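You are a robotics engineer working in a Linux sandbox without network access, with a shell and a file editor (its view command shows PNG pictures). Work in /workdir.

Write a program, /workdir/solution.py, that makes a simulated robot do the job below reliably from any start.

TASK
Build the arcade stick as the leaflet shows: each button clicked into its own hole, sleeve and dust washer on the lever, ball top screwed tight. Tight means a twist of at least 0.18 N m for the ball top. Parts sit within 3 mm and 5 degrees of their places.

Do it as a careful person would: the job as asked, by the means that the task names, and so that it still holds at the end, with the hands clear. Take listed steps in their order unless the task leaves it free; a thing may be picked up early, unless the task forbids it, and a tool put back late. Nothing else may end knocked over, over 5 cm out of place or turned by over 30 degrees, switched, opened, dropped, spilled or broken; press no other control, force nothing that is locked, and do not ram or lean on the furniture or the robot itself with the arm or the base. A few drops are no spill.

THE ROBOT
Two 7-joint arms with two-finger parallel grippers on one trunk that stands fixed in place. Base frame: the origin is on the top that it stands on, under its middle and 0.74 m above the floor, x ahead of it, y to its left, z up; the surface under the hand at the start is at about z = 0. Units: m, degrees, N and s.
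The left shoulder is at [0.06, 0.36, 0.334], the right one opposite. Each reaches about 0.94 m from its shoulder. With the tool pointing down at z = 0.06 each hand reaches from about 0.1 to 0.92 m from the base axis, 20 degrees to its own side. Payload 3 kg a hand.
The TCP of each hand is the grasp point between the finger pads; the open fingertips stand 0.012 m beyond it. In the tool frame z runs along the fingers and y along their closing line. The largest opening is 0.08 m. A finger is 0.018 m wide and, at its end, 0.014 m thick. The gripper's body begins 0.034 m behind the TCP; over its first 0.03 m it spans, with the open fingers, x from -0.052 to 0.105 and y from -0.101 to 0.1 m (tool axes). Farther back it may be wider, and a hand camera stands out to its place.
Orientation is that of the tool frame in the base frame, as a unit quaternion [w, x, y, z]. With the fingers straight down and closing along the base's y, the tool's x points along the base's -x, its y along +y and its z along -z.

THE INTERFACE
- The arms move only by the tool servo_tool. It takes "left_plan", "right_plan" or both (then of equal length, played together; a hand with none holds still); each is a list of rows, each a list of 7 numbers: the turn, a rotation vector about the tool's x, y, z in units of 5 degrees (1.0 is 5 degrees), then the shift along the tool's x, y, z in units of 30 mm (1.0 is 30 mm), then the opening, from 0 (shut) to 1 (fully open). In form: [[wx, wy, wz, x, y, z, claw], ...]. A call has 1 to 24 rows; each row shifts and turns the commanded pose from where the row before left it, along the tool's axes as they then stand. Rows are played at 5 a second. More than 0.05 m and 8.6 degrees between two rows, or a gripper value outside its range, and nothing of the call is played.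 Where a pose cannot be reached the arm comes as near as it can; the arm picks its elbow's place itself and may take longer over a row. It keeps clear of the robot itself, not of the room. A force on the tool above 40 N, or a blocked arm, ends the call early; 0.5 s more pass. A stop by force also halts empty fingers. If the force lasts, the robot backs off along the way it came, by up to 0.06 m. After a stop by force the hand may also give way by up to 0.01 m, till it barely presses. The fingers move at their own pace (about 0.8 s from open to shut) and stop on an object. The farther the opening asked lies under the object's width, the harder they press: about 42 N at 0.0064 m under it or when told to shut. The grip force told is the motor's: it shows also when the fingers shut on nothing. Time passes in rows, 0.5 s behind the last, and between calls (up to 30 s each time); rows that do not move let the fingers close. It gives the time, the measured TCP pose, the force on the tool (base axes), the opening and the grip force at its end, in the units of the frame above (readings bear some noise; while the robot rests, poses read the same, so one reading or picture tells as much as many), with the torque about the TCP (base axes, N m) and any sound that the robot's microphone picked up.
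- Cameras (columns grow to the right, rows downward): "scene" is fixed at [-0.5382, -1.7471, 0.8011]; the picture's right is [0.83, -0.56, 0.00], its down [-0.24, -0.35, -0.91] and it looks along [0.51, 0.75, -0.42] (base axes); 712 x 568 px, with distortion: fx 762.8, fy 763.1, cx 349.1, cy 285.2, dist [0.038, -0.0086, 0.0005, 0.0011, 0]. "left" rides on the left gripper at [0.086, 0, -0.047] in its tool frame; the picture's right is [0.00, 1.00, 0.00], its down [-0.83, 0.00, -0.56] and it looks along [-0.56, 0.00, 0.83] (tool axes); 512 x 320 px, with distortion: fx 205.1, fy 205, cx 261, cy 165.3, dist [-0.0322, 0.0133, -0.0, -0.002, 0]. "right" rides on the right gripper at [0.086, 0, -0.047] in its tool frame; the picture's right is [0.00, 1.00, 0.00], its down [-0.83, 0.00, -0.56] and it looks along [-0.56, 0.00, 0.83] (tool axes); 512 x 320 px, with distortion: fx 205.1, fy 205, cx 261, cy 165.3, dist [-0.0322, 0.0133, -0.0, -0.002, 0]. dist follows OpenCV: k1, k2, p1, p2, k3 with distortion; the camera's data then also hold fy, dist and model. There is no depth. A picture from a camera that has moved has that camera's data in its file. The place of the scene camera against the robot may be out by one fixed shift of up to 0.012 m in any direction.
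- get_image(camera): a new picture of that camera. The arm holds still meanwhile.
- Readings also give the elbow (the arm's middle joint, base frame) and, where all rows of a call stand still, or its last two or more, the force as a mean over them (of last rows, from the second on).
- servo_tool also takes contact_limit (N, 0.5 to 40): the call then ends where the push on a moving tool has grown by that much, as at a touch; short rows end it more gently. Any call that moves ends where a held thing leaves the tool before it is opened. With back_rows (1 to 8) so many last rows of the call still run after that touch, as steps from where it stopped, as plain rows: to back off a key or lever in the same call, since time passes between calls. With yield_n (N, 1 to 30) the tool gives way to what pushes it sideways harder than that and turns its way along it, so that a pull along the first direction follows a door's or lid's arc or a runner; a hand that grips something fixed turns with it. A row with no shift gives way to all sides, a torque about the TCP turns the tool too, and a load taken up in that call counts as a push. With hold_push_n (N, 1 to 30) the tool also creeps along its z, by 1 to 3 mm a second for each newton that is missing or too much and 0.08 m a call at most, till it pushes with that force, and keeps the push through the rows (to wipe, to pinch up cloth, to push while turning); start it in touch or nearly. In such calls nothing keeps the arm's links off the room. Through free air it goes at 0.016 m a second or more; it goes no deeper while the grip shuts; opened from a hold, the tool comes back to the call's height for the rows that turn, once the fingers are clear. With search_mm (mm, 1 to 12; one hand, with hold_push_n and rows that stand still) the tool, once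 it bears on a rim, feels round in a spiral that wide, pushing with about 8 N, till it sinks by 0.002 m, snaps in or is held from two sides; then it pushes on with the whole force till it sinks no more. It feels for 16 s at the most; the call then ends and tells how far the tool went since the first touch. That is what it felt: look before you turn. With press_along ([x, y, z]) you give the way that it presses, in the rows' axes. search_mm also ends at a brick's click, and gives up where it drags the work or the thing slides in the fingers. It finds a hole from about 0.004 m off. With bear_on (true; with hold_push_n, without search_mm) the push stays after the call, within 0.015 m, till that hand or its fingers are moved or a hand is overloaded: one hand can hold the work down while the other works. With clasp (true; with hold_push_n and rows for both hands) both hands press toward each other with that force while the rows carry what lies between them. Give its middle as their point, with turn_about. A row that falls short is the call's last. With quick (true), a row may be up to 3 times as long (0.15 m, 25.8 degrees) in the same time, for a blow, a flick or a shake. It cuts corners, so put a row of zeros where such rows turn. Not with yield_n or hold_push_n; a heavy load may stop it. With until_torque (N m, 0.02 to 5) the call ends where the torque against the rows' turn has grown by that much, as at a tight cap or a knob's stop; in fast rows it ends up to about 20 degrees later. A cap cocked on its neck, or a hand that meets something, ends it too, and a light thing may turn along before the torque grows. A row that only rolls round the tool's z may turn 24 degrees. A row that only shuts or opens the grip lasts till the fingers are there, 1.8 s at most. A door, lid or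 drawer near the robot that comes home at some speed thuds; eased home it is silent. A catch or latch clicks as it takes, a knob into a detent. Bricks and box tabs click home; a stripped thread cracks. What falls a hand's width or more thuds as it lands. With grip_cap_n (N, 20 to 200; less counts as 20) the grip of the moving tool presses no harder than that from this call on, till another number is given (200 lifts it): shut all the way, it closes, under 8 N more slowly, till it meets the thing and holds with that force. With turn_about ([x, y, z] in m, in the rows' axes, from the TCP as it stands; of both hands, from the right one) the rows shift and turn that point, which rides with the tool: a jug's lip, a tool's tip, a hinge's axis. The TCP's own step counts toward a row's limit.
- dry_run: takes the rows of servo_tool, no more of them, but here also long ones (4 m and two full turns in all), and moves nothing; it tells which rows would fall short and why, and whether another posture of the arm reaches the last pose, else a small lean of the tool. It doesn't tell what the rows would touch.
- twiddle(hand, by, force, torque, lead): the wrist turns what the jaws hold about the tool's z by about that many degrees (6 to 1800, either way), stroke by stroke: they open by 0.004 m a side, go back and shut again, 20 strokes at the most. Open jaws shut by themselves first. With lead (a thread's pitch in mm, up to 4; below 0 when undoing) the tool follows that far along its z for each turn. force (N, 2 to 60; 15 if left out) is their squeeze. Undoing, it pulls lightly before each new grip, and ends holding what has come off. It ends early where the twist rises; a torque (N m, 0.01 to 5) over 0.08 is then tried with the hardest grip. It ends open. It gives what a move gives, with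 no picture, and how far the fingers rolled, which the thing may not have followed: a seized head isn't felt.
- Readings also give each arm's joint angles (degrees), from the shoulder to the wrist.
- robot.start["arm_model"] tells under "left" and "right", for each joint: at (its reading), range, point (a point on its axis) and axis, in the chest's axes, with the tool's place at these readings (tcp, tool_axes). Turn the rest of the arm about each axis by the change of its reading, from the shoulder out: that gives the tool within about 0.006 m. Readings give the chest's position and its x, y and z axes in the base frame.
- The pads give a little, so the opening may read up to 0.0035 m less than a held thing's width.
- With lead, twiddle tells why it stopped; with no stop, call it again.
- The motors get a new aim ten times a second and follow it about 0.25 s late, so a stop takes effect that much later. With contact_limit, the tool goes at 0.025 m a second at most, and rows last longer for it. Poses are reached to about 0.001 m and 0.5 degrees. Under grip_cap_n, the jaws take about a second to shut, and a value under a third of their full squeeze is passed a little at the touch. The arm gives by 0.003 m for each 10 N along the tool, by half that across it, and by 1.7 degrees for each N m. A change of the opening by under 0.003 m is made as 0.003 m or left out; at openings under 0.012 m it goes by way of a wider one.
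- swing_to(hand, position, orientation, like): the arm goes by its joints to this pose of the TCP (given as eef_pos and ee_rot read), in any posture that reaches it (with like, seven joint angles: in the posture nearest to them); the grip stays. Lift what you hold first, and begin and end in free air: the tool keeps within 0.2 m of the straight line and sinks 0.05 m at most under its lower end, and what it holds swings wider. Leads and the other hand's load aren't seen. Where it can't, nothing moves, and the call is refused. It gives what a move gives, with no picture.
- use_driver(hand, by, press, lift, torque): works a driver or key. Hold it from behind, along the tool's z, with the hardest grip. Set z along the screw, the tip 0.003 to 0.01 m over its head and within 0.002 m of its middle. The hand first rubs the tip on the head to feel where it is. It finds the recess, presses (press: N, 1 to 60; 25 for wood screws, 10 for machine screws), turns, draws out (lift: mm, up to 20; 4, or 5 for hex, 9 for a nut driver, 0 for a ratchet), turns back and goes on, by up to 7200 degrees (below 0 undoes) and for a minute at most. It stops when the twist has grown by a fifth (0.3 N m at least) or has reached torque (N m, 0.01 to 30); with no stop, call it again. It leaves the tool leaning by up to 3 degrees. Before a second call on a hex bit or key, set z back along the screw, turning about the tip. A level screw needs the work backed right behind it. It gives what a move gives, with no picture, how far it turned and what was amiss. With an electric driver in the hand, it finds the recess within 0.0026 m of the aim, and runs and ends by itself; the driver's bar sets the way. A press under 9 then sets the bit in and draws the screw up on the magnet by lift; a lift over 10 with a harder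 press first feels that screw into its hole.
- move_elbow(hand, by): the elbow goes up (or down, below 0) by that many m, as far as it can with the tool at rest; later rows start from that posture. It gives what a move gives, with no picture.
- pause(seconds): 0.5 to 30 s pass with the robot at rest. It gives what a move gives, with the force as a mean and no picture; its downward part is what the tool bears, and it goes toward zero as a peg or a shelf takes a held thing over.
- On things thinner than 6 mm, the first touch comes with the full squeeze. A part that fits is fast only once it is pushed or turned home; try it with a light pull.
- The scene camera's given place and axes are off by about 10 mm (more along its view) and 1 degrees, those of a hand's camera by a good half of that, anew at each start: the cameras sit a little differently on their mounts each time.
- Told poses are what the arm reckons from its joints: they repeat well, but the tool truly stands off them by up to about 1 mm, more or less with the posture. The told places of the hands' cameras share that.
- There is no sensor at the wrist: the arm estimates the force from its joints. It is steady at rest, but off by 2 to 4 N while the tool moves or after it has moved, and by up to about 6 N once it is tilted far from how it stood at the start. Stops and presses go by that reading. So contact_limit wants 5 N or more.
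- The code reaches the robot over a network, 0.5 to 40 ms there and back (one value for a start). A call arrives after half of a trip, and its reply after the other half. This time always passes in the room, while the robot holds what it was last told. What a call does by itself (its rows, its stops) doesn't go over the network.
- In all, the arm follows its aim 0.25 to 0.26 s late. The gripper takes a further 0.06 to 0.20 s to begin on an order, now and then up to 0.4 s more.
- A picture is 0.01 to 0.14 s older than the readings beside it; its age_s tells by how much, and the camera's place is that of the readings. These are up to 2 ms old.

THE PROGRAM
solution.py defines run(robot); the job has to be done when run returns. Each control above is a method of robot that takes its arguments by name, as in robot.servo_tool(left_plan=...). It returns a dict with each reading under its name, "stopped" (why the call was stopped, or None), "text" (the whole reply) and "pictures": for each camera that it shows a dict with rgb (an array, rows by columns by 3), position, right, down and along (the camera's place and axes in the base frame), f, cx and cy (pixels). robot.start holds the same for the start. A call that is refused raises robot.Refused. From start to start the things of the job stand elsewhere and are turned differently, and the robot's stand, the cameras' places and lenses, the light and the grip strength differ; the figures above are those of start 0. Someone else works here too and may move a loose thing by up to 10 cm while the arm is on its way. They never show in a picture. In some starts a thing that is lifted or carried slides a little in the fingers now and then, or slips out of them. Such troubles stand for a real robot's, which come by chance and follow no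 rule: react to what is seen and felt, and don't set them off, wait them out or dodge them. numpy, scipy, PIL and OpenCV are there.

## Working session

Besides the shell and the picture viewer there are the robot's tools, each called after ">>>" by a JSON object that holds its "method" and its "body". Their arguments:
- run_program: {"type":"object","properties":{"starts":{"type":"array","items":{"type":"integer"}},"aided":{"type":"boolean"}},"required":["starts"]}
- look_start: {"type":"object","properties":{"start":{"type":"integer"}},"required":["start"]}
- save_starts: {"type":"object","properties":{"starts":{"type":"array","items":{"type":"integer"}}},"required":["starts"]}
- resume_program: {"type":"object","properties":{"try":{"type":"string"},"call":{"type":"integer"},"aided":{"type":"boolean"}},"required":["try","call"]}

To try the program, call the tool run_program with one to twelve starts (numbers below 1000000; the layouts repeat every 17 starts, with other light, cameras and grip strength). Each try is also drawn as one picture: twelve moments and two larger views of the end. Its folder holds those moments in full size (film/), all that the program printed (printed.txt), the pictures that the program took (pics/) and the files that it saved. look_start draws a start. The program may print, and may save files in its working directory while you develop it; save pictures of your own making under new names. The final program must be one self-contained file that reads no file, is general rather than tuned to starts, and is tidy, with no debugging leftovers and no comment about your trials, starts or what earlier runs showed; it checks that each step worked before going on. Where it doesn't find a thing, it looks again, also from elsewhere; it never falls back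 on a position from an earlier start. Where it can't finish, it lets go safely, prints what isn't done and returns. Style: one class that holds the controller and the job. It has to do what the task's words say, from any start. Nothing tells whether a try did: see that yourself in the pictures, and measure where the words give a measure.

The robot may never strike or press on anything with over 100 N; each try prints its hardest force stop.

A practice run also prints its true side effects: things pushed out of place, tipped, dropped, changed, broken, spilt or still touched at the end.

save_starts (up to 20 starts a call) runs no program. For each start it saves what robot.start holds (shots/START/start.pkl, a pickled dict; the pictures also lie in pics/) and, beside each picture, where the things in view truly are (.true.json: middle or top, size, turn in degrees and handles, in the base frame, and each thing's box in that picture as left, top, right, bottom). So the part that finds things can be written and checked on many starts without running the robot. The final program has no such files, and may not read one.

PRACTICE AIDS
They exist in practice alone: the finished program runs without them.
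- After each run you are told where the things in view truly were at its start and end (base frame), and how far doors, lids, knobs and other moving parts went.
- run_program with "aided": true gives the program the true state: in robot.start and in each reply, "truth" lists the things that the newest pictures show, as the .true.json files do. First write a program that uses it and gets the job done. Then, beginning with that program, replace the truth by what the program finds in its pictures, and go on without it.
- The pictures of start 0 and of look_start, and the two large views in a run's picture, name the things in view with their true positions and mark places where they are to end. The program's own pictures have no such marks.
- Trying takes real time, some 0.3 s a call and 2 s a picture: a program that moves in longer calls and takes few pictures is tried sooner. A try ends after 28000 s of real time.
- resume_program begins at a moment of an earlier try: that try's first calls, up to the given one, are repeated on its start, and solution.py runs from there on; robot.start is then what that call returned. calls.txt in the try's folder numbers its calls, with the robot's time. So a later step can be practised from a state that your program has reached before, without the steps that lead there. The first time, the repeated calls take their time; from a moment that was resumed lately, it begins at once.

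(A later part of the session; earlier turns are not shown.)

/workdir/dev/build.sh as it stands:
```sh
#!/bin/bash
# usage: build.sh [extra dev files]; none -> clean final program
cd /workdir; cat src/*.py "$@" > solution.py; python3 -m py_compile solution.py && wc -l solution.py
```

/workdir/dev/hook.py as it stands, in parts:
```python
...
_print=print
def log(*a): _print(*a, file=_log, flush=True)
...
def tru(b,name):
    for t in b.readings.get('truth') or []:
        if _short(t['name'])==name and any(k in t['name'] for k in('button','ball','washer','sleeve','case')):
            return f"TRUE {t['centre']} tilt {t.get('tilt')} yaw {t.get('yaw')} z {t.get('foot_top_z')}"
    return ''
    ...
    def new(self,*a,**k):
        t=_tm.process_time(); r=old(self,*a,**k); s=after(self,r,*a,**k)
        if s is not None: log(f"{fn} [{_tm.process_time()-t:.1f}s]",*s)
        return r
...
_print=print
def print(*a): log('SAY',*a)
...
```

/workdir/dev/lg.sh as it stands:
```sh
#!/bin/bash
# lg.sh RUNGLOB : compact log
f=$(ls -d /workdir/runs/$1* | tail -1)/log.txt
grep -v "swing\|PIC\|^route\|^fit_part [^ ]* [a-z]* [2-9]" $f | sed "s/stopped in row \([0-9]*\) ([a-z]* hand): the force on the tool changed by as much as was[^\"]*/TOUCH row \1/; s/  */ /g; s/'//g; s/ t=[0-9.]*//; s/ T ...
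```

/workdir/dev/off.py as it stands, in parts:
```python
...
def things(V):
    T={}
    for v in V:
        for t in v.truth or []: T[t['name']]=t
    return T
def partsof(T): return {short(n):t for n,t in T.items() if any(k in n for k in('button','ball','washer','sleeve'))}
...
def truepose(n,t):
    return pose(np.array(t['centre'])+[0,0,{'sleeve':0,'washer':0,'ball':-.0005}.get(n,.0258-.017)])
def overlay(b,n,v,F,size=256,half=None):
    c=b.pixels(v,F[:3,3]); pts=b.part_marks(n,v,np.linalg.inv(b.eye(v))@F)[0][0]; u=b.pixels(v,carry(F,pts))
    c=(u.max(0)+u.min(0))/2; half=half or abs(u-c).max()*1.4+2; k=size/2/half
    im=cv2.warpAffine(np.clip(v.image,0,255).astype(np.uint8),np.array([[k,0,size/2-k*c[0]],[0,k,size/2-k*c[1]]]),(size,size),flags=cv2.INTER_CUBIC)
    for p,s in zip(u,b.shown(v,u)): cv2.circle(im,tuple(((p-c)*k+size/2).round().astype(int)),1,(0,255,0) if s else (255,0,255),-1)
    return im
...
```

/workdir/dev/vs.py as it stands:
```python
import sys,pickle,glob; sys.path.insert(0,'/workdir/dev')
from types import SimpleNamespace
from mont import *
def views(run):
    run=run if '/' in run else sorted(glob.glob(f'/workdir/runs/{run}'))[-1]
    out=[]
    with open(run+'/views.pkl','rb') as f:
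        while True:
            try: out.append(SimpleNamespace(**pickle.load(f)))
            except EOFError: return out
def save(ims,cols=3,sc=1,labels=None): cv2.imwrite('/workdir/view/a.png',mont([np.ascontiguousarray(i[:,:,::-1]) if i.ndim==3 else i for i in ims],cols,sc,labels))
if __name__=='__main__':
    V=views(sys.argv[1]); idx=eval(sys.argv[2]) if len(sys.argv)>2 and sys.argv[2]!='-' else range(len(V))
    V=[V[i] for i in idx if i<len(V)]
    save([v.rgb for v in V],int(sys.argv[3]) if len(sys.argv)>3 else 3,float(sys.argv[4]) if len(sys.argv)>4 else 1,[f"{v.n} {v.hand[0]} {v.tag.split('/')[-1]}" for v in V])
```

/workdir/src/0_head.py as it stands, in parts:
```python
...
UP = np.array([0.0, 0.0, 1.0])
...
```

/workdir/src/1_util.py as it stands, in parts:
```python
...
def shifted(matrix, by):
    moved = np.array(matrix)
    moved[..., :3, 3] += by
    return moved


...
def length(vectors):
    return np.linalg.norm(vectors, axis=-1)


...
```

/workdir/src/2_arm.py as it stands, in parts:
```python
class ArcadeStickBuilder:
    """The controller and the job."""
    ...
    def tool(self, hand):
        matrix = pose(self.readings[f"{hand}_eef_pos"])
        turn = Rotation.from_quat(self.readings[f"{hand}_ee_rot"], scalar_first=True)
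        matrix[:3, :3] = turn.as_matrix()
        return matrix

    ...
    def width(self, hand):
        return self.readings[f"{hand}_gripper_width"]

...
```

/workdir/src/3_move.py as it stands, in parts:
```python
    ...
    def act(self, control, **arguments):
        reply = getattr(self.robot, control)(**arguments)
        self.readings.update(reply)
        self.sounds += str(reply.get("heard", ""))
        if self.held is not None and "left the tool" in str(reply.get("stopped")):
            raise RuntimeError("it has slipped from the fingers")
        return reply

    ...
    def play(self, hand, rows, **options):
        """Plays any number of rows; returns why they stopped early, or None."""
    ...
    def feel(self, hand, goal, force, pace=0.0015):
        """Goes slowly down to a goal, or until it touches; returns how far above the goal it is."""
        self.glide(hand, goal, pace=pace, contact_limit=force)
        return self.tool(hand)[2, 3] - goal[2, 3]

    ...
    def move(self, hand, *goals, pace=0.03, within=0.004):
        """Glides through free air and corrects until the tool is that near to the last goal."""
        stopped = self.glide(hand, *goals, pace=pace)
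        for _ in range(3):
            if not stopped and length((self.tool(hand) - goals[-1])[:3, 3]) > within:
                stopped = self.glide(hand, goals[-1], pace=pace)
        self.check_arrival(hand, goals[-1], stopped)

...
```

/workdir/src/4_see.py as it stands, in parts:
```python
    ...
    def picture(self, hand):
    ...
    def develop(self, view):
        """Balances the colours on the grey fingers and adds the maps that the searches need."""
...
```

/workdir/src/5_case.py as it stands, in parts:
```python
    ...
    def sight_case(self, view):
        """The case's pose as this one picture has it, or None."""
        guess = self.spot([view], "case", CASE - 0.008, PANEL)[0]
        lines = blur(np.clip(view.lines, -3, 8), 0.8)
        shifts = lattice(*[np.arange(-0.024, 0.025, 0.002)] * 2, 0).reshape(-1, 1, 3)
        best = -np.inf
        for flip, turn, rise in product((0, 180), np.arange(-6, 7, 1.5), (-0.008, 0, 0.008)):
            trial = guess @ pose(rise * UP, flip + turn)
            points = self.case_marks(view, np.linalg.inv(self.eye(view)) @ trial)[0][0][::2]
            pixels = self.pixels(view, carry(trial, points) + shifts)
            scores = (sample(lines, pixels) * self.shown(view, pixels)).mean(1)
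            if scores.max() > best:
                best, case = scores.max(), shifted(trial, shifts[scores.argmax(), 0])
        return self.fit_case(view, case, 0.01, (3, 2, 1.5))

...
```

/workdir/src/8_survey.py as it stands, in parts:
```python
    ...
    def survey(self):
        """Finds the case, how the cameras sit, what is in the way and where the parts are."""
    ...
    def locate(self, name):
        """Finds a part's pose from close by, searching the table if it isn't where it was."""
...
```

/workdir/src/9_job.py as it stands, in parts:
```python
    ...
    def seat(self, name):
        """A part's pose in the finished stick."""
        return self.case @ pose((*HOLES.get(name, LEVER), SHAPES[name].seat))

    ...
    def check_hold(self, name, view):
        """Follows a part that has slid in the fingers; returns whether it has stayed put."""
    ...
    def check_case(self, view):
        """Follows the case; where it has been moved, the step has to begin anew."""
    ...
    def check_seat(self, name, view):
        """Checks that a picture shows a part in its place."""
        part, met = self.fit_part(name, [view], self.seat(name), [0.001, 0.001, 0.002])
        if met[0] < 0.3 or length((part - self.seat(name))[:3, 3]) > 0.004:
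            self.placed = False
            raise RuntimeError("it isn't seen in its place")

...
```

```bash
cd /workdir && sed -i 's/@ trial)\[0\]\[0\]\[::2\]/@ trial)[0][::2]/' src/5_case.py && sed -i 's/np.linalg.inv(b.eye(v))@F)\[0\]\[0\]/np.linalg.inv(b.eye(v))@F)[0]/' dev/off.py && cat > dev/smoke.py <<'E'
"""runs the real perception on stored pictures of one whole job, in order of their tags"""
from off import *
b=new(); V=views('023_start103'); tags=[v.tag for v in V]
def feed(idx):
    it=iter(idx)
    b.look=b.picture=lambda *a,**k:b.develop(SimpleNamespace(**vars(V[next(it)])))
b.move=lambda *a,**k:0
feed(range(15)); b.survey(); T=partsof(things(V[:15]))
print('survey',{n:round(length((b.parts[n]-truepose(n,T[n]))[:2,3])*1e3,1) for n in b.parts})
mount=dict(b.mount)
def at(k):
    for a,x in pickle.loads(V[k].state).items(): setattr(b,a,x)
    b.mount=mount
at(15); feed(range(15,20)); b.locate('pink')
at(95); feed(range(95,104)); b.locate('ball')
for k,t in enumerate(tags):
    if t.endswith('insert') and k in range(90,104):
        at(k); feed([k]); v=b.picture(); b.check_case(v); print(b.held.name,b.check_hold(b.held.name,v),end=' ')
at(103); feed([103]); b.check_seat('ball',b.picture()); print('ok')
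E
python3 dev/smoke.py && dev/build.sh dev/hook.py
```

```text
survey {'ball': np.float64(0.6), 'washer': np.float64(1.0), 'sleeve': np.float64(0.6), 'white': np.float64(0.3), 'orange': np.float64(0.7), 'blue': np.float64(1.0), 'yellow': np.float64(0.2), 'teal': np.float64(1.0), 'pink': np.float64(0.9)}Traceback (most recent call last):
  File "/workdir/dev/smoke.py", line 14, in <module>
    at(15); feed(range(15,20)); b.locate('pink')
                                ~~~~~~~~^^^^^^^^
  File "/workdir/solution.py", line 1042, in locate
    self.spot_parts(self.sweep("right") + self.sweep("left"))
                                          ~~~~~~~~~~^^^^^^^^
  File "/workdir/solution.py", line 989, in sweep
    return [self.look(hand, (x, y, 0), distance, yaw * side, tilt) for x, distance, yaw, tilt
            ~~~~~~~~~^^^^^^^^^^^^^^^^^^^^^^^^^^^^^^^^^^^^^^^^^^^^^
  File "/workdir/dev/smoke.py", line 6, in <lambda>
    b.look=b.picture=lambda *a,**k:b.develop(SimpleNamespace(**vars(V[next(it)])))
                                                                      ~~~~^^^^
StopIteration
```

```bash
cd /workdir && grep PIC runs/023_start103/log.txt | sed -n '14,22p;94,104p' | awk '{print $3,$4,$5}' | tr '\n' ';'; grep -A8 "===== pink" runs/023_start103/log.txt | cut -c1-150
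```

```text
13 left d/_inst2/persist/survey/tour;14 left d/_inst2/persist/survey/tour;15 right inst2/persist/advance/locate;16 right inst2/persist/advance/locate;17 right /_inst2/persist/advance/take;18 right inst2/persist/advance/insert;19 left /persist/advance/press/hover;20 left inst2/persist/advance/locate;21 left inst2/persist/advance/locate;93 left /persist/advance/press/hover;94 left _inst2/persist/advance/press;95 left inst2/persist/advance/locate;96 left inst2/persist/advance/locate;97 left inst2/persist/advance/locate;98 left inst2/persist/advance/locate;99 left inst2/persist/advance/locate;100 left /_inst2/persist/advance/take;101 left inst2/persist/advance/insert;102 left /persist/advance/screw/hover;103 left _inst2/persist/advance/screw;===== pink call 40 pic 15 t 52.1
  #41 t=66.2 swing l n0 [0.4093 0.3602 0.5491] w 0.0799 F [ 1.3 -0.1 -0.8] T [0.0, 0.04, -0.12] ('dq 0', [0.0, -35.0, -0.0, 120.0, 0.0, 95.0, -0.0]) 
  #42 t=68.2 swing r n0 [ 0.2491 -0.538   0.144 ] w 0.0799 F [-0.8 -0.8  0.6] T [0.22, 0.05, -0.03] ('dq 2', [-46.0, -14.0, -6.0, 165.0, 15.0, 55.0, 1
  #43 PIC 15 right inst2/persist/advance/locate
  #44 t=70.3 swing r n0 [ 0.2729 -0.4727  0.2636] w 0.0799 F [ 0.2 -1.  -0.7] T [-0.06, 0.08, -0.17] ('dq 1', [-14.0, -40.0, 0.0, 164.0, -19.0, 78.0, 
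  #45 PIC 16 right inst2/persist/advance/locate
fit_part [0.0s] pink 2 [ 0.2426 -0.4902  0.0267] d [ 0.4 -0.1  0.9] lean 0 met [0.98 0.89] TRUE [0.243, -0.49, 0.017] tilt 0 yaw -70.0 z [0.0, 0.033]
fit_part [0.0s] pink 2 [ 0.2426 -0.4902  0.0258] d [-0. -0.  0.] lean 0 met [0.96 0.89] TRUE [0.243, -0.49, 0.017] tilt 0 yaw -70.0 z [0.0, 0.033]
recognise [0.3s] pink (array([ 0.2426, -0.4902,  0.0258]), array([-0.,  0.,  1.])) TRUE [0.243, -0.49, 0.017] tilt 0 yaw -70.0 z [0.0, 0.033]
```

```bash
cd /workdir && sed -i "s/feed(range(15,20)); /feed(range(15,20)); b.parts['pink']=truepose('pink',T['pink']); /; s/feed(range(95,104)); /feed(range(95,104)); b.parts['ball']=truepose('ball',T['ball']); /; s/round(length((b.parts\[n\]-truepose(n,T\[n\]))\[:2,3\])\*1e3,1)/round(float(length((b.parts[n]-truepose(n,T[n]))[:2,3]))*1e3,1)/" dev/smoke.py && python3 dev/smoke.py && dev/build.sh dev/hook.py
```

```text
survey {'ball': 0.6, 'washer': 1.0, 'sleeve': 0.6, 'white': 0.3, 'orange': 0.7, 'blue': 1.0, 'yellow': 0.2, 'teal': 1.0, 'pink': 0.9}
washer True ball True ok
1560 solution.py
```

>>> {"method": "run_program", "body": {"starts": [220,204,213,214,215,208], "aided": true}}

```text
start 220: the program ran to its end; ended at 458 s after 301 calls; force stops 1, the hardest at 40 N; side effects: none; picture: runs/025_start220/film.png
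truly, at the start (base frame, m): arcade stick case middle [0.34, -0.33, 0.044], turned -90.0 degrees; shaft sleeve middle [0.136, -0.145, 0.015], turned -57.0 degrees; dust washer middle [0.33, -0.115, 0.023], turned 90.0 degrees; orange arcade button middle [0.193, -0.361, 0.017], turned 45.0 degrees; pink arcade button middle [0.176, -0.258, 0.017], turned -142.0 degrees; white arcade button middle [0.246, -0.591, 0.017], turned -72.0 degrees; teal arcade button middle [0.134, -0.628, 0.017], turned -49.0 degrees; blue arcade button middle [0.388, -0.6, 0.017], turned 4.0 degrees; yellow arcade button middle [0.354, -0.514, 0.017], turned -67.0 degrees; ball top middle [0.451, -0.154, 0.017], turned 91.0 degrees; arcade stick leaflet middle [0.605, -0.282, 0.133], turned -95.0 degrees; blue plug middle [0.414, 0.009, 0.006], turned 90.0 degrees; blue plug middle [0.414, 0.064, 0.006], turned 90.0 degrees; peg block middle [0.33, -0.115, 0.014], turned -90.0 degrees; green plug middle [0.414, 0.121, 0.006], turned 90.0 degrees; wiring chart middle [0.639, 0.26, 0.14], turned -90.0 degrees
truly, at the end (base frame, m): arcade stick case middle [0.34, -0.33, 0.044], turned -90.0 degrees; shaft sleeve middle [0.136, -0.145, 0.015], turned -57.0 degrees; dust washer middle [0.33, -0.115, 0.023], turned 90.0 degrees; orange arcade button middle [0.193, -0.361, 0.017], turned 45.0 degrees; pink arcade button middle [0.371, -0.423, 0.045], turned -99.0 degrees; white arcade button middle [0.246, -0.591, 0.017], turned -72.0 degrees; teal arcade button middle [0.374, -0.382, 0.045], turned 51.0 degrees; blue arcade button middle [0.329, -0.417, 0.045], turned -94.0 degrees; yellow arcade button middle [0.36, -0.342, 0.045], turned -20.0 degrees; ball top middle [0.451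, -0.154, 0.017], turned 91.0 degrees
real 480 done 4

start 204: the program ran to its end; ended at 1297 s after 851 calls; force stops 1, the hardest at 40 N; side effects: none; picture: runs/025_start204/film.png
truly, at the start (base frame, m): arcade stick case middle [0.361, -0.445, 0.044], turned -88.0 degrees; shaft sleeve middle [0.184, -0.227, 0.015], turned 22.0 degrees; dust washer middle [0.33, -0.227, 0.023], turned 91.0 degrees; orange arcade button middle [0.187, -0.538, 0.017], turned 84.0 degrees; pink arcade button middle [0.199, -0.727, 0.017], turned -146.0 degrees; white arcade button middle [0.105, -0.563, 0.017], turned -47.0 degrees; teal arcade button middle [0.288, -0.709, 0.017], turned 31.0 degrees; blue arcade button middle [0.17, -0.431, 0.017], turned 142.0 degrees; yellow arcade button middle [0.205, -0.624, 0.017], turned -78.0 degrees; ball top middle [0.422, -0.226, 0.027], turned 162.0 degrees; wiring chart middle [0.639, 0.16, 0.14], turned -90.0 degrees; blue plug middle [0.414, -0.036, 0.006], turned 90.0 degrees; green plug middle [0.414, 0.021, 0.006], turned 90.0 degrees; switch board middle [0.51, 0.16, 0.031], turned -90.0 degrees; blue plug middle [0.414, -0.091, 0.006], turned 90.0 degrees; green plug middle [0.414, 0.076, 0.006], turned 90.0 degrees
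truly, at the end (base frame, m): arcade stick case middle [0.362, -0.449, 0.044], turned -88.0 degrees; dust washer middle [0.369, -0.372, 0.053], turned -131.0 degrees; orange arcade button middle [0.355, -0.495, 0.045], turned -22.0 degrees; pink arcade button middle [0.396, -0.541, 0.045], turned -95.0 degrees; white arcade button middle [0.34, -0.456, 0.045], turned 23.0 degrees; teal arcade button middle [0.398, -0.5, 0.045], turned 102.0 degrees; blue arcade button middle [0.354, -0.537, 0.045], turned 107.0 degrees; yellow arcade button middle [0.383, -0.461, 0.045], turned -97.0 degrees; ball top middle [0.466, -0.511, 0.032], turned 10.0 degrees
real 1466 done 8

start 213: the program ran to its end; ended at 604 s after 389 calls; force stops 0; side effects: none; picture: runs/025_start213/film.png
truly, at the start (base frame, m): arcade stick case middle [0.236, -0.125, 0.044], turned -130.0 degrees; shaft sleeve middle [0.288, 0.077, 0.025], turned -94.0 degrees; dust washer middle [0.33, 0.085, 0.023], turned 90.0 degrees; orange arcade button middle [0.198, -0.354, 0.017], turned 150.0 degrees; pink arcade button middle [0.29, -0.388, 0.017], turned 100.0 degrees; white arcade button middle [0.371, -0.338, 0.017], turned 98.0 degrees; teal arcade button middle [0.275, -0.322, 0.017], turned -174.0 degrees; blue arcade button middle [0.463, -0.254, 0.017], turned 79.0 degrees; yellow arcade button middle [0.517, -0.337, 0.017], turned -149.0 degrees; ball top middle [0.333, 0.163, 0.017], turned -34.0 degrees; arcade stick leaflet middle [0.613, -0.075, 0.133], turned -91.0 degrees; gamepad leaflet middle [0.469, -0.66, 0.133], turned -90.0 degrees; peg block middle [0.33, 0.085, 0.014], turned -90.0 degrees; blue plug middle [0.414, 0.209, 0.006],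 turned 90.0 degrees
truly, at the end (base frame, m): arcade stick case middle [0.236, -0.125, 0.044], turned -130.0 degrees; shaft sleeve middle [0.288, 0.077, 0.025], turned -94.0 degrees; dust washer middle [0.33, 0.085, 0.023], turned 90.0 degrees; orange arcade button middle [0.2, -0.155, 0.045], turned 117.0 degrees; pink arcade button middle [0.2, -0.216, 0.045], turned -18.0 degrees; white arcade button middle [0.215, -0.116, 0.045], turned 73.0 degrees; teal arcade button middle [0.228, -0.187, 0.045], turned -153.0 degrees; blue arcade button middle [0.171, -0.185, 0.045], turned 149.0 degrees; yellow arcade button middle [0.244, -0.147, 0.045], turned -109.0 degrees; ball top middle [0.333, 0.163, 0.017], turned -34.0 degrees
real 610 done 6

start 214: the program ran to its end; ended at 642 s after 446 calls; force stops 5, the hardest at 40 N; side effects: none; picture: runs/025_start214/film.png
truly, at the start (base frame, m): arcade stick case middle [0.367, -0.403, 0.044], turned -89.0 degrees; shaft sleeve middle [0.568, -0.221, 0.015], turned 148.0 degrees; dust washer middle [0.33, -0.215, 0.023], turned 90.0 degrees; orange arcade button middle [0.247, -0.511, 0.017], turned 180.0 degrees; pink arcade button middle [0.252, -0.591, 0.017], turned -43.0 degrees; white arcade button middle [0.18, -0.509, 0.017], turned -61.0 degrees; teal arcade button middle [0.094, -0.561, 0.017], turned -56.0 degrees; blue arcade button middle [0.359, -0.632, 0.017], turned 130.0 degrees; yellow arcade button middle [0.128, -0.664, 0.017], turned -159.0 degrees; ball top middle [0.138, -0.245, 0.017], turned 54.0 degrees; blue plug middle [0.414, -0.091, 0.006], turned 90.0 degrees; blue plug middle [0.414, -0.036, 0.006], turned 90.0 degrees; wiring chart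 middle [0.639, 0.16, 0.14], turned -90.0 degrees; green plug middle [0.414, 0.021, 0.006], turned 90.0 degrees; green plug middle [0.414, 0.076, 0.006], turned 90.0 degrees; switch board middle [0.51, 0.16, 0.031], turned -90.0 degrees
truly, at the end (base frame, m): arcade stick case middle [0.368, -0.403, 0.044], turned -89.0 degrees; shaft sleeve middle [0.374, -0.325, 0.063], turned 65.0 degrees; dust washer middle [0.374, -0.324, 0.053], turned 86.0 degrees; orange arcade button middle [0.36, -0.449, 0.045], turned -154.0 degrees; pink arcade button middle [0.4, -0.495, 0.045], turned 2.0 degrees; white arcade button middle [0.346, -0.409, 0.045], turned -98.0 degrees; teal arcade button middle [0.402, -0.454, 0.045], turned -137.0 degrees; blue arcade button middle [0.358, -0.49, 0.045], turned 99.0 degrees; yellow arcade button middle [0.388, -0.414, 0.045], turned -51.0 degrees; ball top middle [0.374, -0.325, 0.095], turned 119.0 degrees
real 720 done 9

start 215: the program ran to its end; ended at 738 s after 507 calls; force stops 4, the hardest at 40 N; side effects: none; picture: runs/025_start215/film.png
truly, at the start (base frame, m): arcade stick case middle [0.358, -0.418, 0.044], turned -87.0 degrees; shaft sleeve middle [0.37, -0.21, 0.025], turned -69.0 degrees; dust washer middle [0.322, -0.226, 0.023], turned 91.0 degrees; orange arcade button middle [0.162, -0.416, 0.017], turned -15.0 degrees; pink arcade button middle [0.416, -0.652, 0.017], turned -163.0 degrees; white arcade button middle [0.281, -0.623, 0.017], turned 14.0 degrees; teal arcade button middle [0.089, -0.703, 0.017], turned 127.0 degrees; blue arcade button middle [0.227, -0.526, 0.017], turned 125.0 degrees; yellow arcade button middle [0.232, -0.69, 0.017], turned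 44.0 degrees; ball top middle [0.191, -0.26, 0.017], turned -105.0 degrees; wiring chart middle [0.639, 0.16, 0.14], turned -90.0 degrees; blue plug middle [0.414, -0.036, 0.006], turned 90.0 degrees; blue plug middle [0.414, -0.091, 0.006], turned 90.0 degrees; green plug middle [0.414, 0.021, 0.006], turned 90.0 degrees; switch board middle [0.51, 0.16, 0.031], turned -90.0 degrees; green plug middle [0.414, 0.076, 0.006], turned 90.0 degrees
truly, at the end (base frame, m): arcade stick case middle [0.358, -0.418, 0.044], turned -87.0 degrees; shaft sleeve middle [0.362, -0.34, 0.063], turned -75.0 degrees; dust washer middle [0.362, -0.34, 0.053], turned 96.0 degrees; orange arcade button middle [0.352, -0.464, 0.045], turned -35.0 degrees; pink arcade button middle [0.394, -0.509, 0.045], turned -144.0 degrees; white arcade button middle [0.336, -0.425, 0.045], turned -71.0 degrees; teal arcade button middle [0.395, -0.468, 0.045], turned -136.0 degrees; blue arcade button middle [0.351, -0.505, 0.045], turned -11.0 degrees; yellow arcade button middle [0.379, -0.429, 0.045], turned 115.0 degrees; ball top middle [0.362, -0.339, 0.095], turned -16.0 degrees
real 841 done 9

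start 208: the program ran to its end; ended at 1601 s after 926 calls; force stops 2, the hardest at 40 N; side effects: arcade ball is still touched; picture: runs/025_start208/film.png
truly, at the start (base frame, m): arcade stick case middle [0.33, -0.109, 0.044], turned -87.0 degrees; shaft sleeve middle [0.446, -0.096, 0.015], turned -80.0 degrees; dust washer middle [0.268, 0.125, 0.023], turned 113.0 degrees; orange arcade button middle [0.241, -0.341, 0.017], turned -93.0 degrees; pink arcade button middle [0.106, -0.175, 0.017], turned 127.0 degrees; white arcade button middle [0.469, -0.315, 0.017], turned 1.0 degrees; teal arcade button middle [0.199, -0.24, 0.017], turned 31.0 degrees; blue arcade button middle [0.192, -0.179, 0.017], turned -67.0 degrees; yellow arcade button middle [0.441, -0.383, 0.017], turned -80.0 degrees; ball top middle [0.156, 0.165, 0.017], turned -66.0 degrees; arcade stick leaflet middle [0.574, -0.062, 0.133], turned -90.0 degrees; gamepad leaflet middle [0.469, -0.66, 0.133], turned -90.0 degrees; blue plug middle [0.414, 0.209, 0.006], turned 90.0 degrees; peg block middle [0.268, 0.125, 0.014], turned -67.0 degrees; blue plug middle [0.414, 0.264, 0.006], turned 90.0 degrees
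truly, at the end (base frame, m): arcade stick case middle [0.33, -0.109, 0.044], turned -87.0 degrees; shaft sleeve middle [0.334, -0.031, 0.063], turned -95.0 degrees; dust washer middle [0.334, -0.032, 0.053], turned 15.0 degrees; orange arcade button middle [0.324, -0.156, 0.045], turned -80.0 degrees; pink arcade button middle [0.366, -0.2, 0.045], turned 157.0 degrees; white arcade button middle [0.308, -0.116, 0.045], turned 53.0 degrees; teal arcade button middle [0.367, -0.159, 0.045], turned -12.0 degrees; blue arcade button middle [0.324, -0.197, 0.045], turned -75.0 degrees; ball top middle [0.333, -0.027, 0.105], turned 27.0 degrees; peg block middle [0.268, 0.125, 0.014], turned -67.0 degrees; arcade stick leaflet middle [0.574, -0.062, 0.133], turned -90.0 degrees; blue plug middle [0.414, 0.209, 0.006], turned 87.0 degrees; blue lead middle [0.294, 0.237, 0.003]; blue plug middle [0.414, 0.264, 0.006], turned 90.0 degrees; green plug middle [0.414, 0.321, 0.006], turned 90.0 degrees; green lead middle [0.294, 0.348, 0.003]
EXC
real 1806 done 8
```

```bash
cd /workdir; cat > dev/ov.sh <<'E'
#!/bin/bash
# overview of runs
for d in /workdir/runs/$1*; do echo "## $(basename $d)"; grep -h "^SAY" $d/log.txt | cut -c5-110 | uniq -c | sed 's/^ *//'; done
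E
chmod +x dev/ov.sh; dev/ov.sh 025
```

```text
## 025_start204
2 washer: it doesn't go in
2 washer: it has slipped from the fingers
1 washer: it isn't seen in its place
1 washer: no arm can get there
1 ball: it has left the lever
1 ball: it can't be found
7 ball: no arm can get there
1 ball: it can't be found
1 Not fitted: ball.
## 025_start208
2 washer: it doesn't go in
3 ball: it doesn't go in
1 ball: it has left the lever
1 ball: the thread hasn't caught
1 ball: it doesn't go in
1 ball: the thread hasn't caught
1 ball: it doesn't go in
## 025_start213
1 pink: it doesn't go in
10 sleeve: no arm can get there
1 Not fitted: sleeve, washer, ball.
## 025_start214
1 orange: the right arm was held up: stopped in row 1 (right hand): the force on the tool passed its limit a
1 The ball top is tightened with about 0.27 N m.
1 The arcade stick is built.
## 025_start215
1 orange: the right arm would fall short
1 washer: it doesn't go in
1 The ball top is tightened with about 0.22 N m.
1 The arcade stick is built.
## 025_start220
4 orange: no arm can get there
1 orange: the right arm would fall short
1 orange: no arm can get there
2 orange: the right arm would fall short
2 orange: no arm can get there
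1 Not fitted: orange, white, sleeve, washer, ball.
```

```bash
cd /workdir && grep -h "^check_hold" runs/025*/log.txt | sed 's/check_hold \[[0-9.s]*\] //; s/  */ /g; s/\[ /[/g; s/grip.*//' | sort -s -k1,1 | awk '{print}' | cut -c1-130 | grep -v "^\(pink\|teal\|yellow\|blue\) True"
```

```text
ball True held [-0.2 0. 4.2] fit [0.6 -0.4 2.4] 0.92 slant 0 true [2.2 -0. 2.2] 0 w 0.033 
ball True held [0.1 0. 4.4] fit [-1.8 0.1 4.7] 0.87 slant 0 true [0. -0.7 3.6] 62 w 0.0336 
ball True held [-0.4 -0. 3.1] fit [-0.4 -0.6 3.2] 0.81 slant 0 true [1.4 0.1 1.9] 62 w 0.0336 
ball True held [-0.3 -0. 3.9] fit [-0.7 -0.8 3.6] 0.77 slant 0 true [-0.2 0.4 3.1] 62 w 0.033 
ball True held [0.3 0. 4.1] fit [-2.3 -0.1 5.1] 0.78 slant 0 true [1. 0.3 3.3] 61 w 0.0333 
ball True held [-0.1 -0. 3.9] fit [-0.5 -0.4 3.4] 0.98 slant 0 true [2.8 -0. 2.8] 62 w 0.0333 
ball True held [-0.1 -0. 3.8] fit [-1.4 0.6 3.6] 0.84 slant 0 true [0.2 0.6 3.3] 61 w 0.033 
ball True held [-0.6 0. 4.5] fit [-1.5 -0.5 5.4] 0.74 slant 0 true [1.6 0.8 4. ] 62 w 0.0333 
ball True held [-0. -0. 4.1] fit [-0.5 0.1 4.8] 0.94 slant 0 true [1.5 0.6 3.7] 61 w 0.0333 
ball True held [0.4 0. 3.5] fit [-1.6 0.2 4.6] 0.80 slant 0 true [-0.3 -0.1 2.8] 0 w 0.0332 
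ball True held [-0.3 0. 4.4] fit [-2.5 0.1 4.8] 0.87 slant 0 true [-0.6 0. 3.8] 0 w 0.0338 
orange True held [0.1 0. 4.3] fit [-1.7 -0.1 4. ] 0.82 slant 0 true [-0.8 -0.2 4.2] 1 w 0.032 
orange True held [0.1 0. 4.8] fit [-0.2 0.4 5.3] 0.75 slant 12 true [0.2 -0.5 5.6] 0 w 0.0321 
orange True held [0.6 -0. 4.1] fit [0.2 -0.6 4.2] 0.67 slant 0 true [1.2 0.5 3.9] 0 w 0.0321 
orange True held [0.5 0. 4.3] fit [0.5 -0.1 4.8] 0.84 slant 0 true [2. 0.3 4.9] 0 w 0.0313 
orange True held [-0.2 -0. 4.2] fit [-1.9 -0.5 4.9] 0.61 slant 0 true [-1. -0.1 4. ] 0 w 0.0315 
sleeve True held [2.3 -0. 12. ] fit [2.1 -0.5 12. ] 0.98 slant 12 true [4.1 -0.1 12. ] 0 w 0.013 
sleeve True held [-1. -0. 13.1] fit [0.7 0.8 12.6] 1.00 slant 6 true [0.6 0.5 13. ] 1 w 0.0132 
sleeve True held [2.6 -0. 12.6] fit [2.8 0.2 12. ] 0.98 slant 18 true [3. 0.3 12.1] 0 w 0.0132 
sleeve True held [1.2 0. 13.8] fit [2.2 0.3 12.2] 0.96 slant 0 true [2.6 0. 13.2] 0 w 0.0135 
washer True held [-0.5 -0. 3.8] fit [-0.4 -0.3 3.3] 0.95 slant 0 true [0.8 0.4 3.9] 0 w 0.0357 
washer True held [1. 0. 10.9] fit [2.1 -0.2 11.7] 0.88 slant 6 true [4.5 0.5 12.1] 1 w 0.0343 
washer True held [-0.5 -0. 8.5] fit [-0.6 -0.3 9.7] 0.75 slant 6 true [-3. 0. 14.1] 3 w 0.0338 
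washer True held [-0. 0. 3.6] fit [1.3 -0.4 2.7] 0.94 slant 0 true [3. -0.5 3.1] 1 w 0.0354 
washer True held [0.1 -0. 9.8] fit [-0.6 -0.1 11.2] 0.99 slant 0 true [0.8 -0.6 11.2] 1 w 0.0342 
washer True held [0.1 0. 11.5] fit [0.1 0.7 11.1] 0.94 slant 0 true [0.8 0.2 10.9] 0 w 0.0342 
washer True held [-0.5 0. 3.3] fit [-0.2 0.3 2.7] 0.98 slant 0 true [0.1 -0.1 2.2] 0 w 0.0367 
washer True held [-0. -0. 4.2] fit [-0.2 0.3 4.1] 0.88 slant 0 true [1.1 -0.2 4.4] 0 w 0.037 
washer True held [0.8 -0. 11. ] fit [0.7 -0.5 11.1] 0.94 slant 0 true [1.7 -0.1 11.3] 0 w 0.0343 
white True held [-0.4 0. 4.6] fit [0.9 -0.9 3.2] 0.75 slant 6 true [0.6 -0.7 4.8] 2 w 0.0315 
white True held [-0. -0. 3.2] fit [-0.1 -0.6 2.9] 0.84 slant 0 true [1.4 0.2 3.5] 1 w 0.0318 
white True held [-0.2 -0. 3.6] fit [0.2 0.1 2.2] 0.78 slant 0 true [-0.3 0. 3.5] 0 w 0.0315 
white True held [0.4 -0. 4.1] fit [1.5 -0.2 2.9] 0.83 slant 6 true [1.9 -0.4 5.1] 0 w 0.0321 
white True held [-0.2 0. 3.4] fit [0.5 -0.1 2.9] 0.62 slant 0 true [0.8 0.8 3.7] 1 w 0.032 
```

```bash
cd /workdir && dev/lg.sh 025_start215 150 | sed -n '/===== washer/,/===== ball/p' | cut -c1-150
```

```text
===== washer call 283 pic 55 t 418.5
recognise washer (([ 0.3225, -0.2267, 0.023 ]), ([-0., 0., 1.])) TRUE [0.322, -0.226, 0.023] tilt 0
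plan_taking left roll 0 0.8 yaw -87 tilt -0 [ 63. 37. 3. 106. -3. 38. -19.]
 #288 servo l n2 [0.4092 0.3598 0.5487] w 0.0515 F [ 3.6 2.7 -0.1] 
fit_part washer 1 [ 0.3226 -0.2276 0.023 ] d [ 0.1 -0.8 -0. ] lean 0 met [0.87] TRUE [0.322, -0.226, 0.023] tilt 0
 #294 servo l n14 [ 0.3224 -0.2276 0.026 ] w 0.0515 F [0.5 1.2 0.3] cl9 
 #295 servo l n1 [ 0.3226 -0.2275 0.0274] w 0.0515 F [0.4 1.2 0.1] 
 #296 servo l n2 [ 0.3226 -0.2275 0.0272] w 0.037 F [0.4 1.3 0.1] 
 #297 servo l n8 [ 0.323 -0.2275 0.0775] w 0.037 F [ 0.9 0.6 -0.6] 
fit_case [ 0.3581 -0.4184 0.0526] -87.05 d [ 0.6 -0.2 0. ] TRUE [0.358, -0.418, 0.044] tilt 0
check_hold washer True held [-0. -0. 4.2] fit [-0.2 0.3 4.1] 0.88 slant 0 true [ 1.1 -0.2 4.4] 0 w 0.037 grip 26.5
 #302 servo l n4 [ 0.3625 -0.34 0.0982] w 0.037 F [-0.6 2.9 1. ] 
 #303 servo l n18 [ 0.3627 -0.341 0.0832] w 0.037 F [-0.8 0. 2.5] cl7 {stopped: "TOUCH row 14"
 #304 servo l n3 [ 0.3617 -0.3421 0.0976] w 0.037 F [-1.2 1.9 -1.1] 
 #305 servo l n1 [ 0.362 -0.3433 0.0975] w 0.037 F [-2.6 1. -0.6] 
 #306 servo l n18 [ 0.3626 -0.3436 0.0834] w 0.037 F [-0.6 1.9 0.8] cl7 {stopped: "TOUCH row 15"
 #307 servo l n4 [ 0.362 -0.3361 0.0977] w 0.037 F [-0.9 3.7 0.7] 
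 #308 servo l n1 [ 0.3612 -0.3373 0.0976] w 0.037 F [-0.9 4. 0.5] 
 #309 servo l n1 [ 0.3623 -0.337 0.0974] w 0.037 F [-1.5 2.5 -0.2] 
 #310 servo l n18 [ 0.363 -0.3383 0.0832] w 0.037 F [0.1 2.2 0.9] cl7 {stopped: "TOUCH row 15"
SAY washer: it doesnt go in
 #311 servo l n9 [ 0.3629 -0.337 0.1184] w 0.037 F [ 0.7 2.2 -1.7] cl12 
 #312 pause r n0 [ 0.363 -0.5351 0.5487] w 0.0 F [ 0.7 0.7 -2.1] {seconds: 1} 
 #316 servo l n11 [ 0.1698 -0.0402 0.0242] w 0.037 F [2. 1.4 2.8] cl7 
 #317 servo l n16 [ 0.1699 -0.0406 0.0126] w 0.037 F [0. 2.2 1. ] cl5 {stopped: stopped in row 16 (left hand): the force on the tool passed its limit 
 #318 servo l n2 [ 0.1698 -0.0405 0.0125] w 0.058 F [-0.2 1.8 1.2] 
 #319 servo l n5 [ 0.1699 -0.0405 0.0527] w 0.058 F [ 1.7 0.4 -2.7] 
recognise washer (([ 0.1702, -0.0399, 0.0013]), ([ 0., -0., 1.])) TRUE [0.17, -0.039, 0.001] tilt 0
plan_taking left roll 0 1.8 yaw -24 tilt -0 [ 73. 13. 1. 153. -1. 14. 51.]
 #324 servo l n2 [ 0.1537 -0.0336 0.128 ] w 0.051 F [0.3 1.6 1.2] 
fit_part washer 1 [ 0.1702 -0.04 0.0013] d [-0. -0.1 -0. ] lean 0 met [1.] TRUE [0.17, -0.039, 0.001] tilt 0
 #328 servo l n14 [ 0.1703 -0.0407 0.0139] w 0.051 F [-1.5 1. 1.3] cl9 
 #329 servo l n1 [ 0.1709 -0.0396 0.014 ] w 0.051 F [-1.2 0.3 1.1] 
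 #330 servo l n11 [ 0.1711 -0.0397 0.0123] w 0.051 F [-1.5 -0.1 2.3] cl5 {stopped: "TOUCH row 5"
 #331 servo l n2 [ 0.1711 -0.0398 0.0123] w 0.0345 F [-1.5 0. 1.8] 
 #332 servo l n8 [ 0.1694 -0.0395 0.064 ] w 0.0345 F [-0.5 1.4 -0.3] 
fit_case [ 0.358 -0.4183 0.053 ] -87.00 d [-0.2 0.1 0.4] TRUE [0.358, -0.418, 0.044] tilt 0
check_hold washer True held [ 0.8 -0. 11. ] fit [ 0.7 -0.5 11.1] 0.94 slant 0 true [ 1.7 -0.1 11.3] 0 w 0.0343 grip 25.9
 #337 servo l n4 [ 0.3614 -0.3401 0.1046] w 0.0343 F [ 0.1 -0.7 1.4] 
 #338 servo l n1 [ 0.3629 -0.3401 0.1044] w 0.0343 F [-0.4 0.8 0.3] 
 #339 servo l n20 [ 0.3629 -0.3403 0.0748] w 0.0343 F [0.3 1.8 0.8] cl7 
 #340 servo l n2 [ 0.363 -0.3403 0.0747] w 0.0583 F [0.7 1.8 0.1] 
 #341 servo l n4 [ 0.3628 -0.3401 0.115 ] w 0.0583 F [-1.2 2.2 0.3] 
 #342 servo l n2 [ 0.3627 -0.3401 0.115 ] w 0.0203 F [-1.2 2.2 0.2] 
fit_case [ 0.358 -0.4179 0.053 ] -86.97 d [-0. 0.4 0. ] TRUE [0.358, -0.418, 0.044] tilt 0
 #346 servo l n11 [ 0.3627 -0.3384 0.0717] w 0.0203 F [-1.8 2.5 1.2] cl7 
 #347 servo l n17 [ 0.3625 -0.3399 0.0665] w 0.0203 F [-0.2 1.7 1.1] cl6 {stopped: "TOUCH row 11"
 #348 servo l n5 [ 0.3615 -0.3392 0.1112] w 0.0203 F [-3.1 1.9 -0.5] 
fit_part washer 1 [ 0.3618 -0.3404 0.0546] d [-0.1 -0.8 0.6] lean 0 met [0.5] TRUE [0.362, -0.34, 0.053] tilt 0
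===== ball call 349 pic 65 t 516.4
```

```bash
cd /workdir && cat dev/state.py; grep -n "PIC" runs/025_start215/log.txt | sed -n 59,60p; ls dev/e*.py | tr '\n' ' '; cat > dev/e20.py <<'E'
def run(robot):
    b=ArcadeStickBuilder(robot); restore(b); hand=b.held.hand; name='washer'
    T=b.tool(hand); seated=shifted(T,(b.seat(name)-T@b.held.part)[:3,3])
    for dx,dy in ((1.5,0),(0,1.5),(-1.5,0),(0,-2.5),(2.5,0),(0,2),(-2,-3),(0,-4),(1,-1),(-1,1)):
        s=shifted(seated,(dx/1e3,dy/1e3,0))
        b.move(hand,shifted(b.tool(hand),(0,0,s[2,3]+.028-b.tool(hand)[2,3])),shifted(s,.028*UP),pace=.006,within=.0008)
        r=b.feel(hand,shifted(s,.01*UP),6)
        if r>.0025:
            b.play(hand,np.zeros((3,7)),hold_push_n=6,search_mm=4)
        b.act('get_image',camera=hand)
        _print(dx,dy,'touch %.1f'%(r*1e3),((b.tool(hand)-seated)[:3,3]*1e3).round(1),b.width(hand),b.readings[hand+'_ft_force'],b.readings['time'],tru(b,name)[:45])
E
python3 dev/state.py 025_start215 58 && dev/build.sh dev/hook.py dev/st.py dev/e20.py
```

```text
"""state.py RUN PIC -> dev/st.py with restore(b); prints the call number"""
import sys,re,base64; sys.path.insert(0,'/workdir/dev')
from vs import views
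run,k=sys.argv[1],int(sys.argv[2]); v=views(run)[k]
open('/workdir/dev/st.py','w').write(f"import base64 as _b64\ndef restore(b):\n    b.__dict__.update(_pk.loads(_b64.b64decode({base64.b64encode(v.state)!r})))\n    b.act('pause',seconds=.5)\n")
print([l for l in open(f'/workdir/runs/{run}/log.txt') if f' PIC {k} ' in l])
421:  #301 PIC 58 left inst2/persist/advance/insert
444:  #321 PIC 59 left inst2/persist/advance/locate
dev/e1.py dev/e10.py dev/e2.py dev/e3.py dev/e4.py dev/e5.py dev/e6.py dev/e7.py dev/e8.py dev/e9.py ['  #301 PIC 58 left inst2/persist/advance/insert\n']
1575 solution.py
```

>>> {"method": "resume_program", "body": {"try": "025_start215", "call": 302, "aided": true}}

```text
start 215: the program ran to its end; ended at 539 s after 47 calls; force stops 3, the hardest at 40 N; side effects: arcade case is still touched; arcade washer is still touched; picture: runs/026_start215/film.png
truly, at the start (base frame, m): arcade stick case middle [0.358, -0.418, 0.044], turned -87.0 degrees; shaft sleeve middle [0.37, -0.21, 0.025], turned -69.0 degrees; dust washer middle [0.322, -0.226, 0.023], turned 91.0 degrees; orange arcade button middle [0.162, -0.416, 0.017], turned -15.0 degrees; pink arcade button middle [0.416, -0.652, 0.017], turned -163.0 degrees; white arcade button middle [0.281, -0.623, 0.017], turned 14.0 degrees; teal arcade button middle [0.089, -0.703, 0.017], turned 127.0 degrees; blue arcade button middle [0.227, -0.526, 0.017], turned 125.0 degrees; yellow arcade button middle [0.232, -0.69, 0.017], turned 44.0 degrees; ball top middle [0.191, -0.26, 0.017], turned -105.0 degrees; wiring chart middle [0.639, 0.16, 0.14], turned -90.0 degrees; blue plug middle [0.414, -0.036, 0.006], turned 90.0 degrees; blue plug middle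 [0.414, -0.091, 0.006], turned 90.0 degrees; green plug middle [0.414, 0.021, 0.006], turned 90.0 degrees; switch board middle [0.51, 0.16, 0.031], turned -90.0 degrees; green plug middle [0.414, 0.076, 0.006], turned 90.0 degrees
truly, at the end (base frame, m): arcade stick case middle [0.358, -0.418, 0.044], turned -87.0 degrees; shaft sleeve middle [0.362, -0.339, 0.063], turned -58.0 degrees; dust washer middle [0.362, -0.339, 0.061], turned 91.0 degrees; orange arcade button middle [0.352, -0.464, 0.045], turned -34.0 degrees; pink arcade button middle [0.394, -0.509, 0.045], turned -144.0 degrees; white arcade button middle [0.336, -0.425, 0.045], turned -70.0 degrees; teal arcade button middle [0.394, -0.468, 0.045], turned -136.0 degrees; blue arcade button middle [0.351, -0.505, 0.045], turned -14.0 degrees; yellow arcade button middle [0.378, -0.429, 0.045], turned 116.0 degrees; ball top middle [0.191, -0.26, 0.017], turned -105.0 degrees; peg block middle [0.322, -0.226, 0.014], turned -89.0 degrees; arcade stick leaflet middle [0.577, -0.439, 0.133], turned -90.0 degrees; blue lead middle [0.294, -0.064, 0.003]; blue plug middle [0.414, -0.036, 0.006], turned 90.0 degrees; green plug middle [0.414, 0.021, 0.006], turned 90.0 degrees; green lead middle [0.294, 0.048, 0.003]
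1.5 0 touch 15.1 [-0.6 -0.6  6.7] 0.037 [0.0, 2.4, 0.1] 452.1 TRUE [0.361, -0.339, 0.061] tilt 1 yaw 91.0 z
0 1.5 touch 15.3 [-0.3 -0.3  6.9] 0.037 [0.6, 2.9, -0.5] 461.1 TRUE [0.361, -0.339, 0.061] tilt 0 yaw 91.0 z
-1.5 0 touch 15.1 [1.6 0.5 6.7] 0.037 [0.5, 1.1, 3.0] 470.7 TRUE [0.363, -0.338, 0.061] tilt 2 yaw 91.0 z
0 -2.5 touch 15.1 [ 2.1 -0.1  6.8] 0.037 [-1.8, 0.8, 1.0] 480.6 TRUE [0.363, -0.339, 0.061] tilt 1 yaw 91.0 z
2.5 0 touch 15.2 [-0.3 -0.6  6.5] 0.037 [-1.1, 1.3, 2.2] 489.2 TRUE [0.361, -0.339, 0.061] tilt 1 yaw 91.0 z
0 2 touch 15.4 [-0.5 -0.1  6.8] 0.037 [0.0, 0.1, 1.4] 500.7 TRUE [0.361, -0.339, 0.061] tilt 2 yaw 91.0 z
-2 -3 touch 14.9 [-4.5 -1.3 25.2] 0.037 [0.7, 1.8, 0.7] 510.9 TRUE [0.357, -0.34, 0.079] tilt 3 yaw 91.0 z 
0 -4 touch 14.9 [-1.8 -1.9 24.9] 0.037 [0.9, 1.5, 3.2] 520.9 TRUE [0.36, -0.341, 0.079] tilt 3 yaw 91.0 z 
1 -1 touch 15.3 [ 0.5 -0.1  6.7] 0.037 [-1.4, 1.5, 1.6] 530.6 TRUE [0.362, -0.339, 0.061] tilt 3 yaw 91.0 z
-1 1 touch 15.1 [0.8 0.4 6.6] 0.037 [-1.8, 0.8, 1.8] 538.9 TRUE [0.362, -0.339, 0.061] tilt 2 yaw 91.0 z
```

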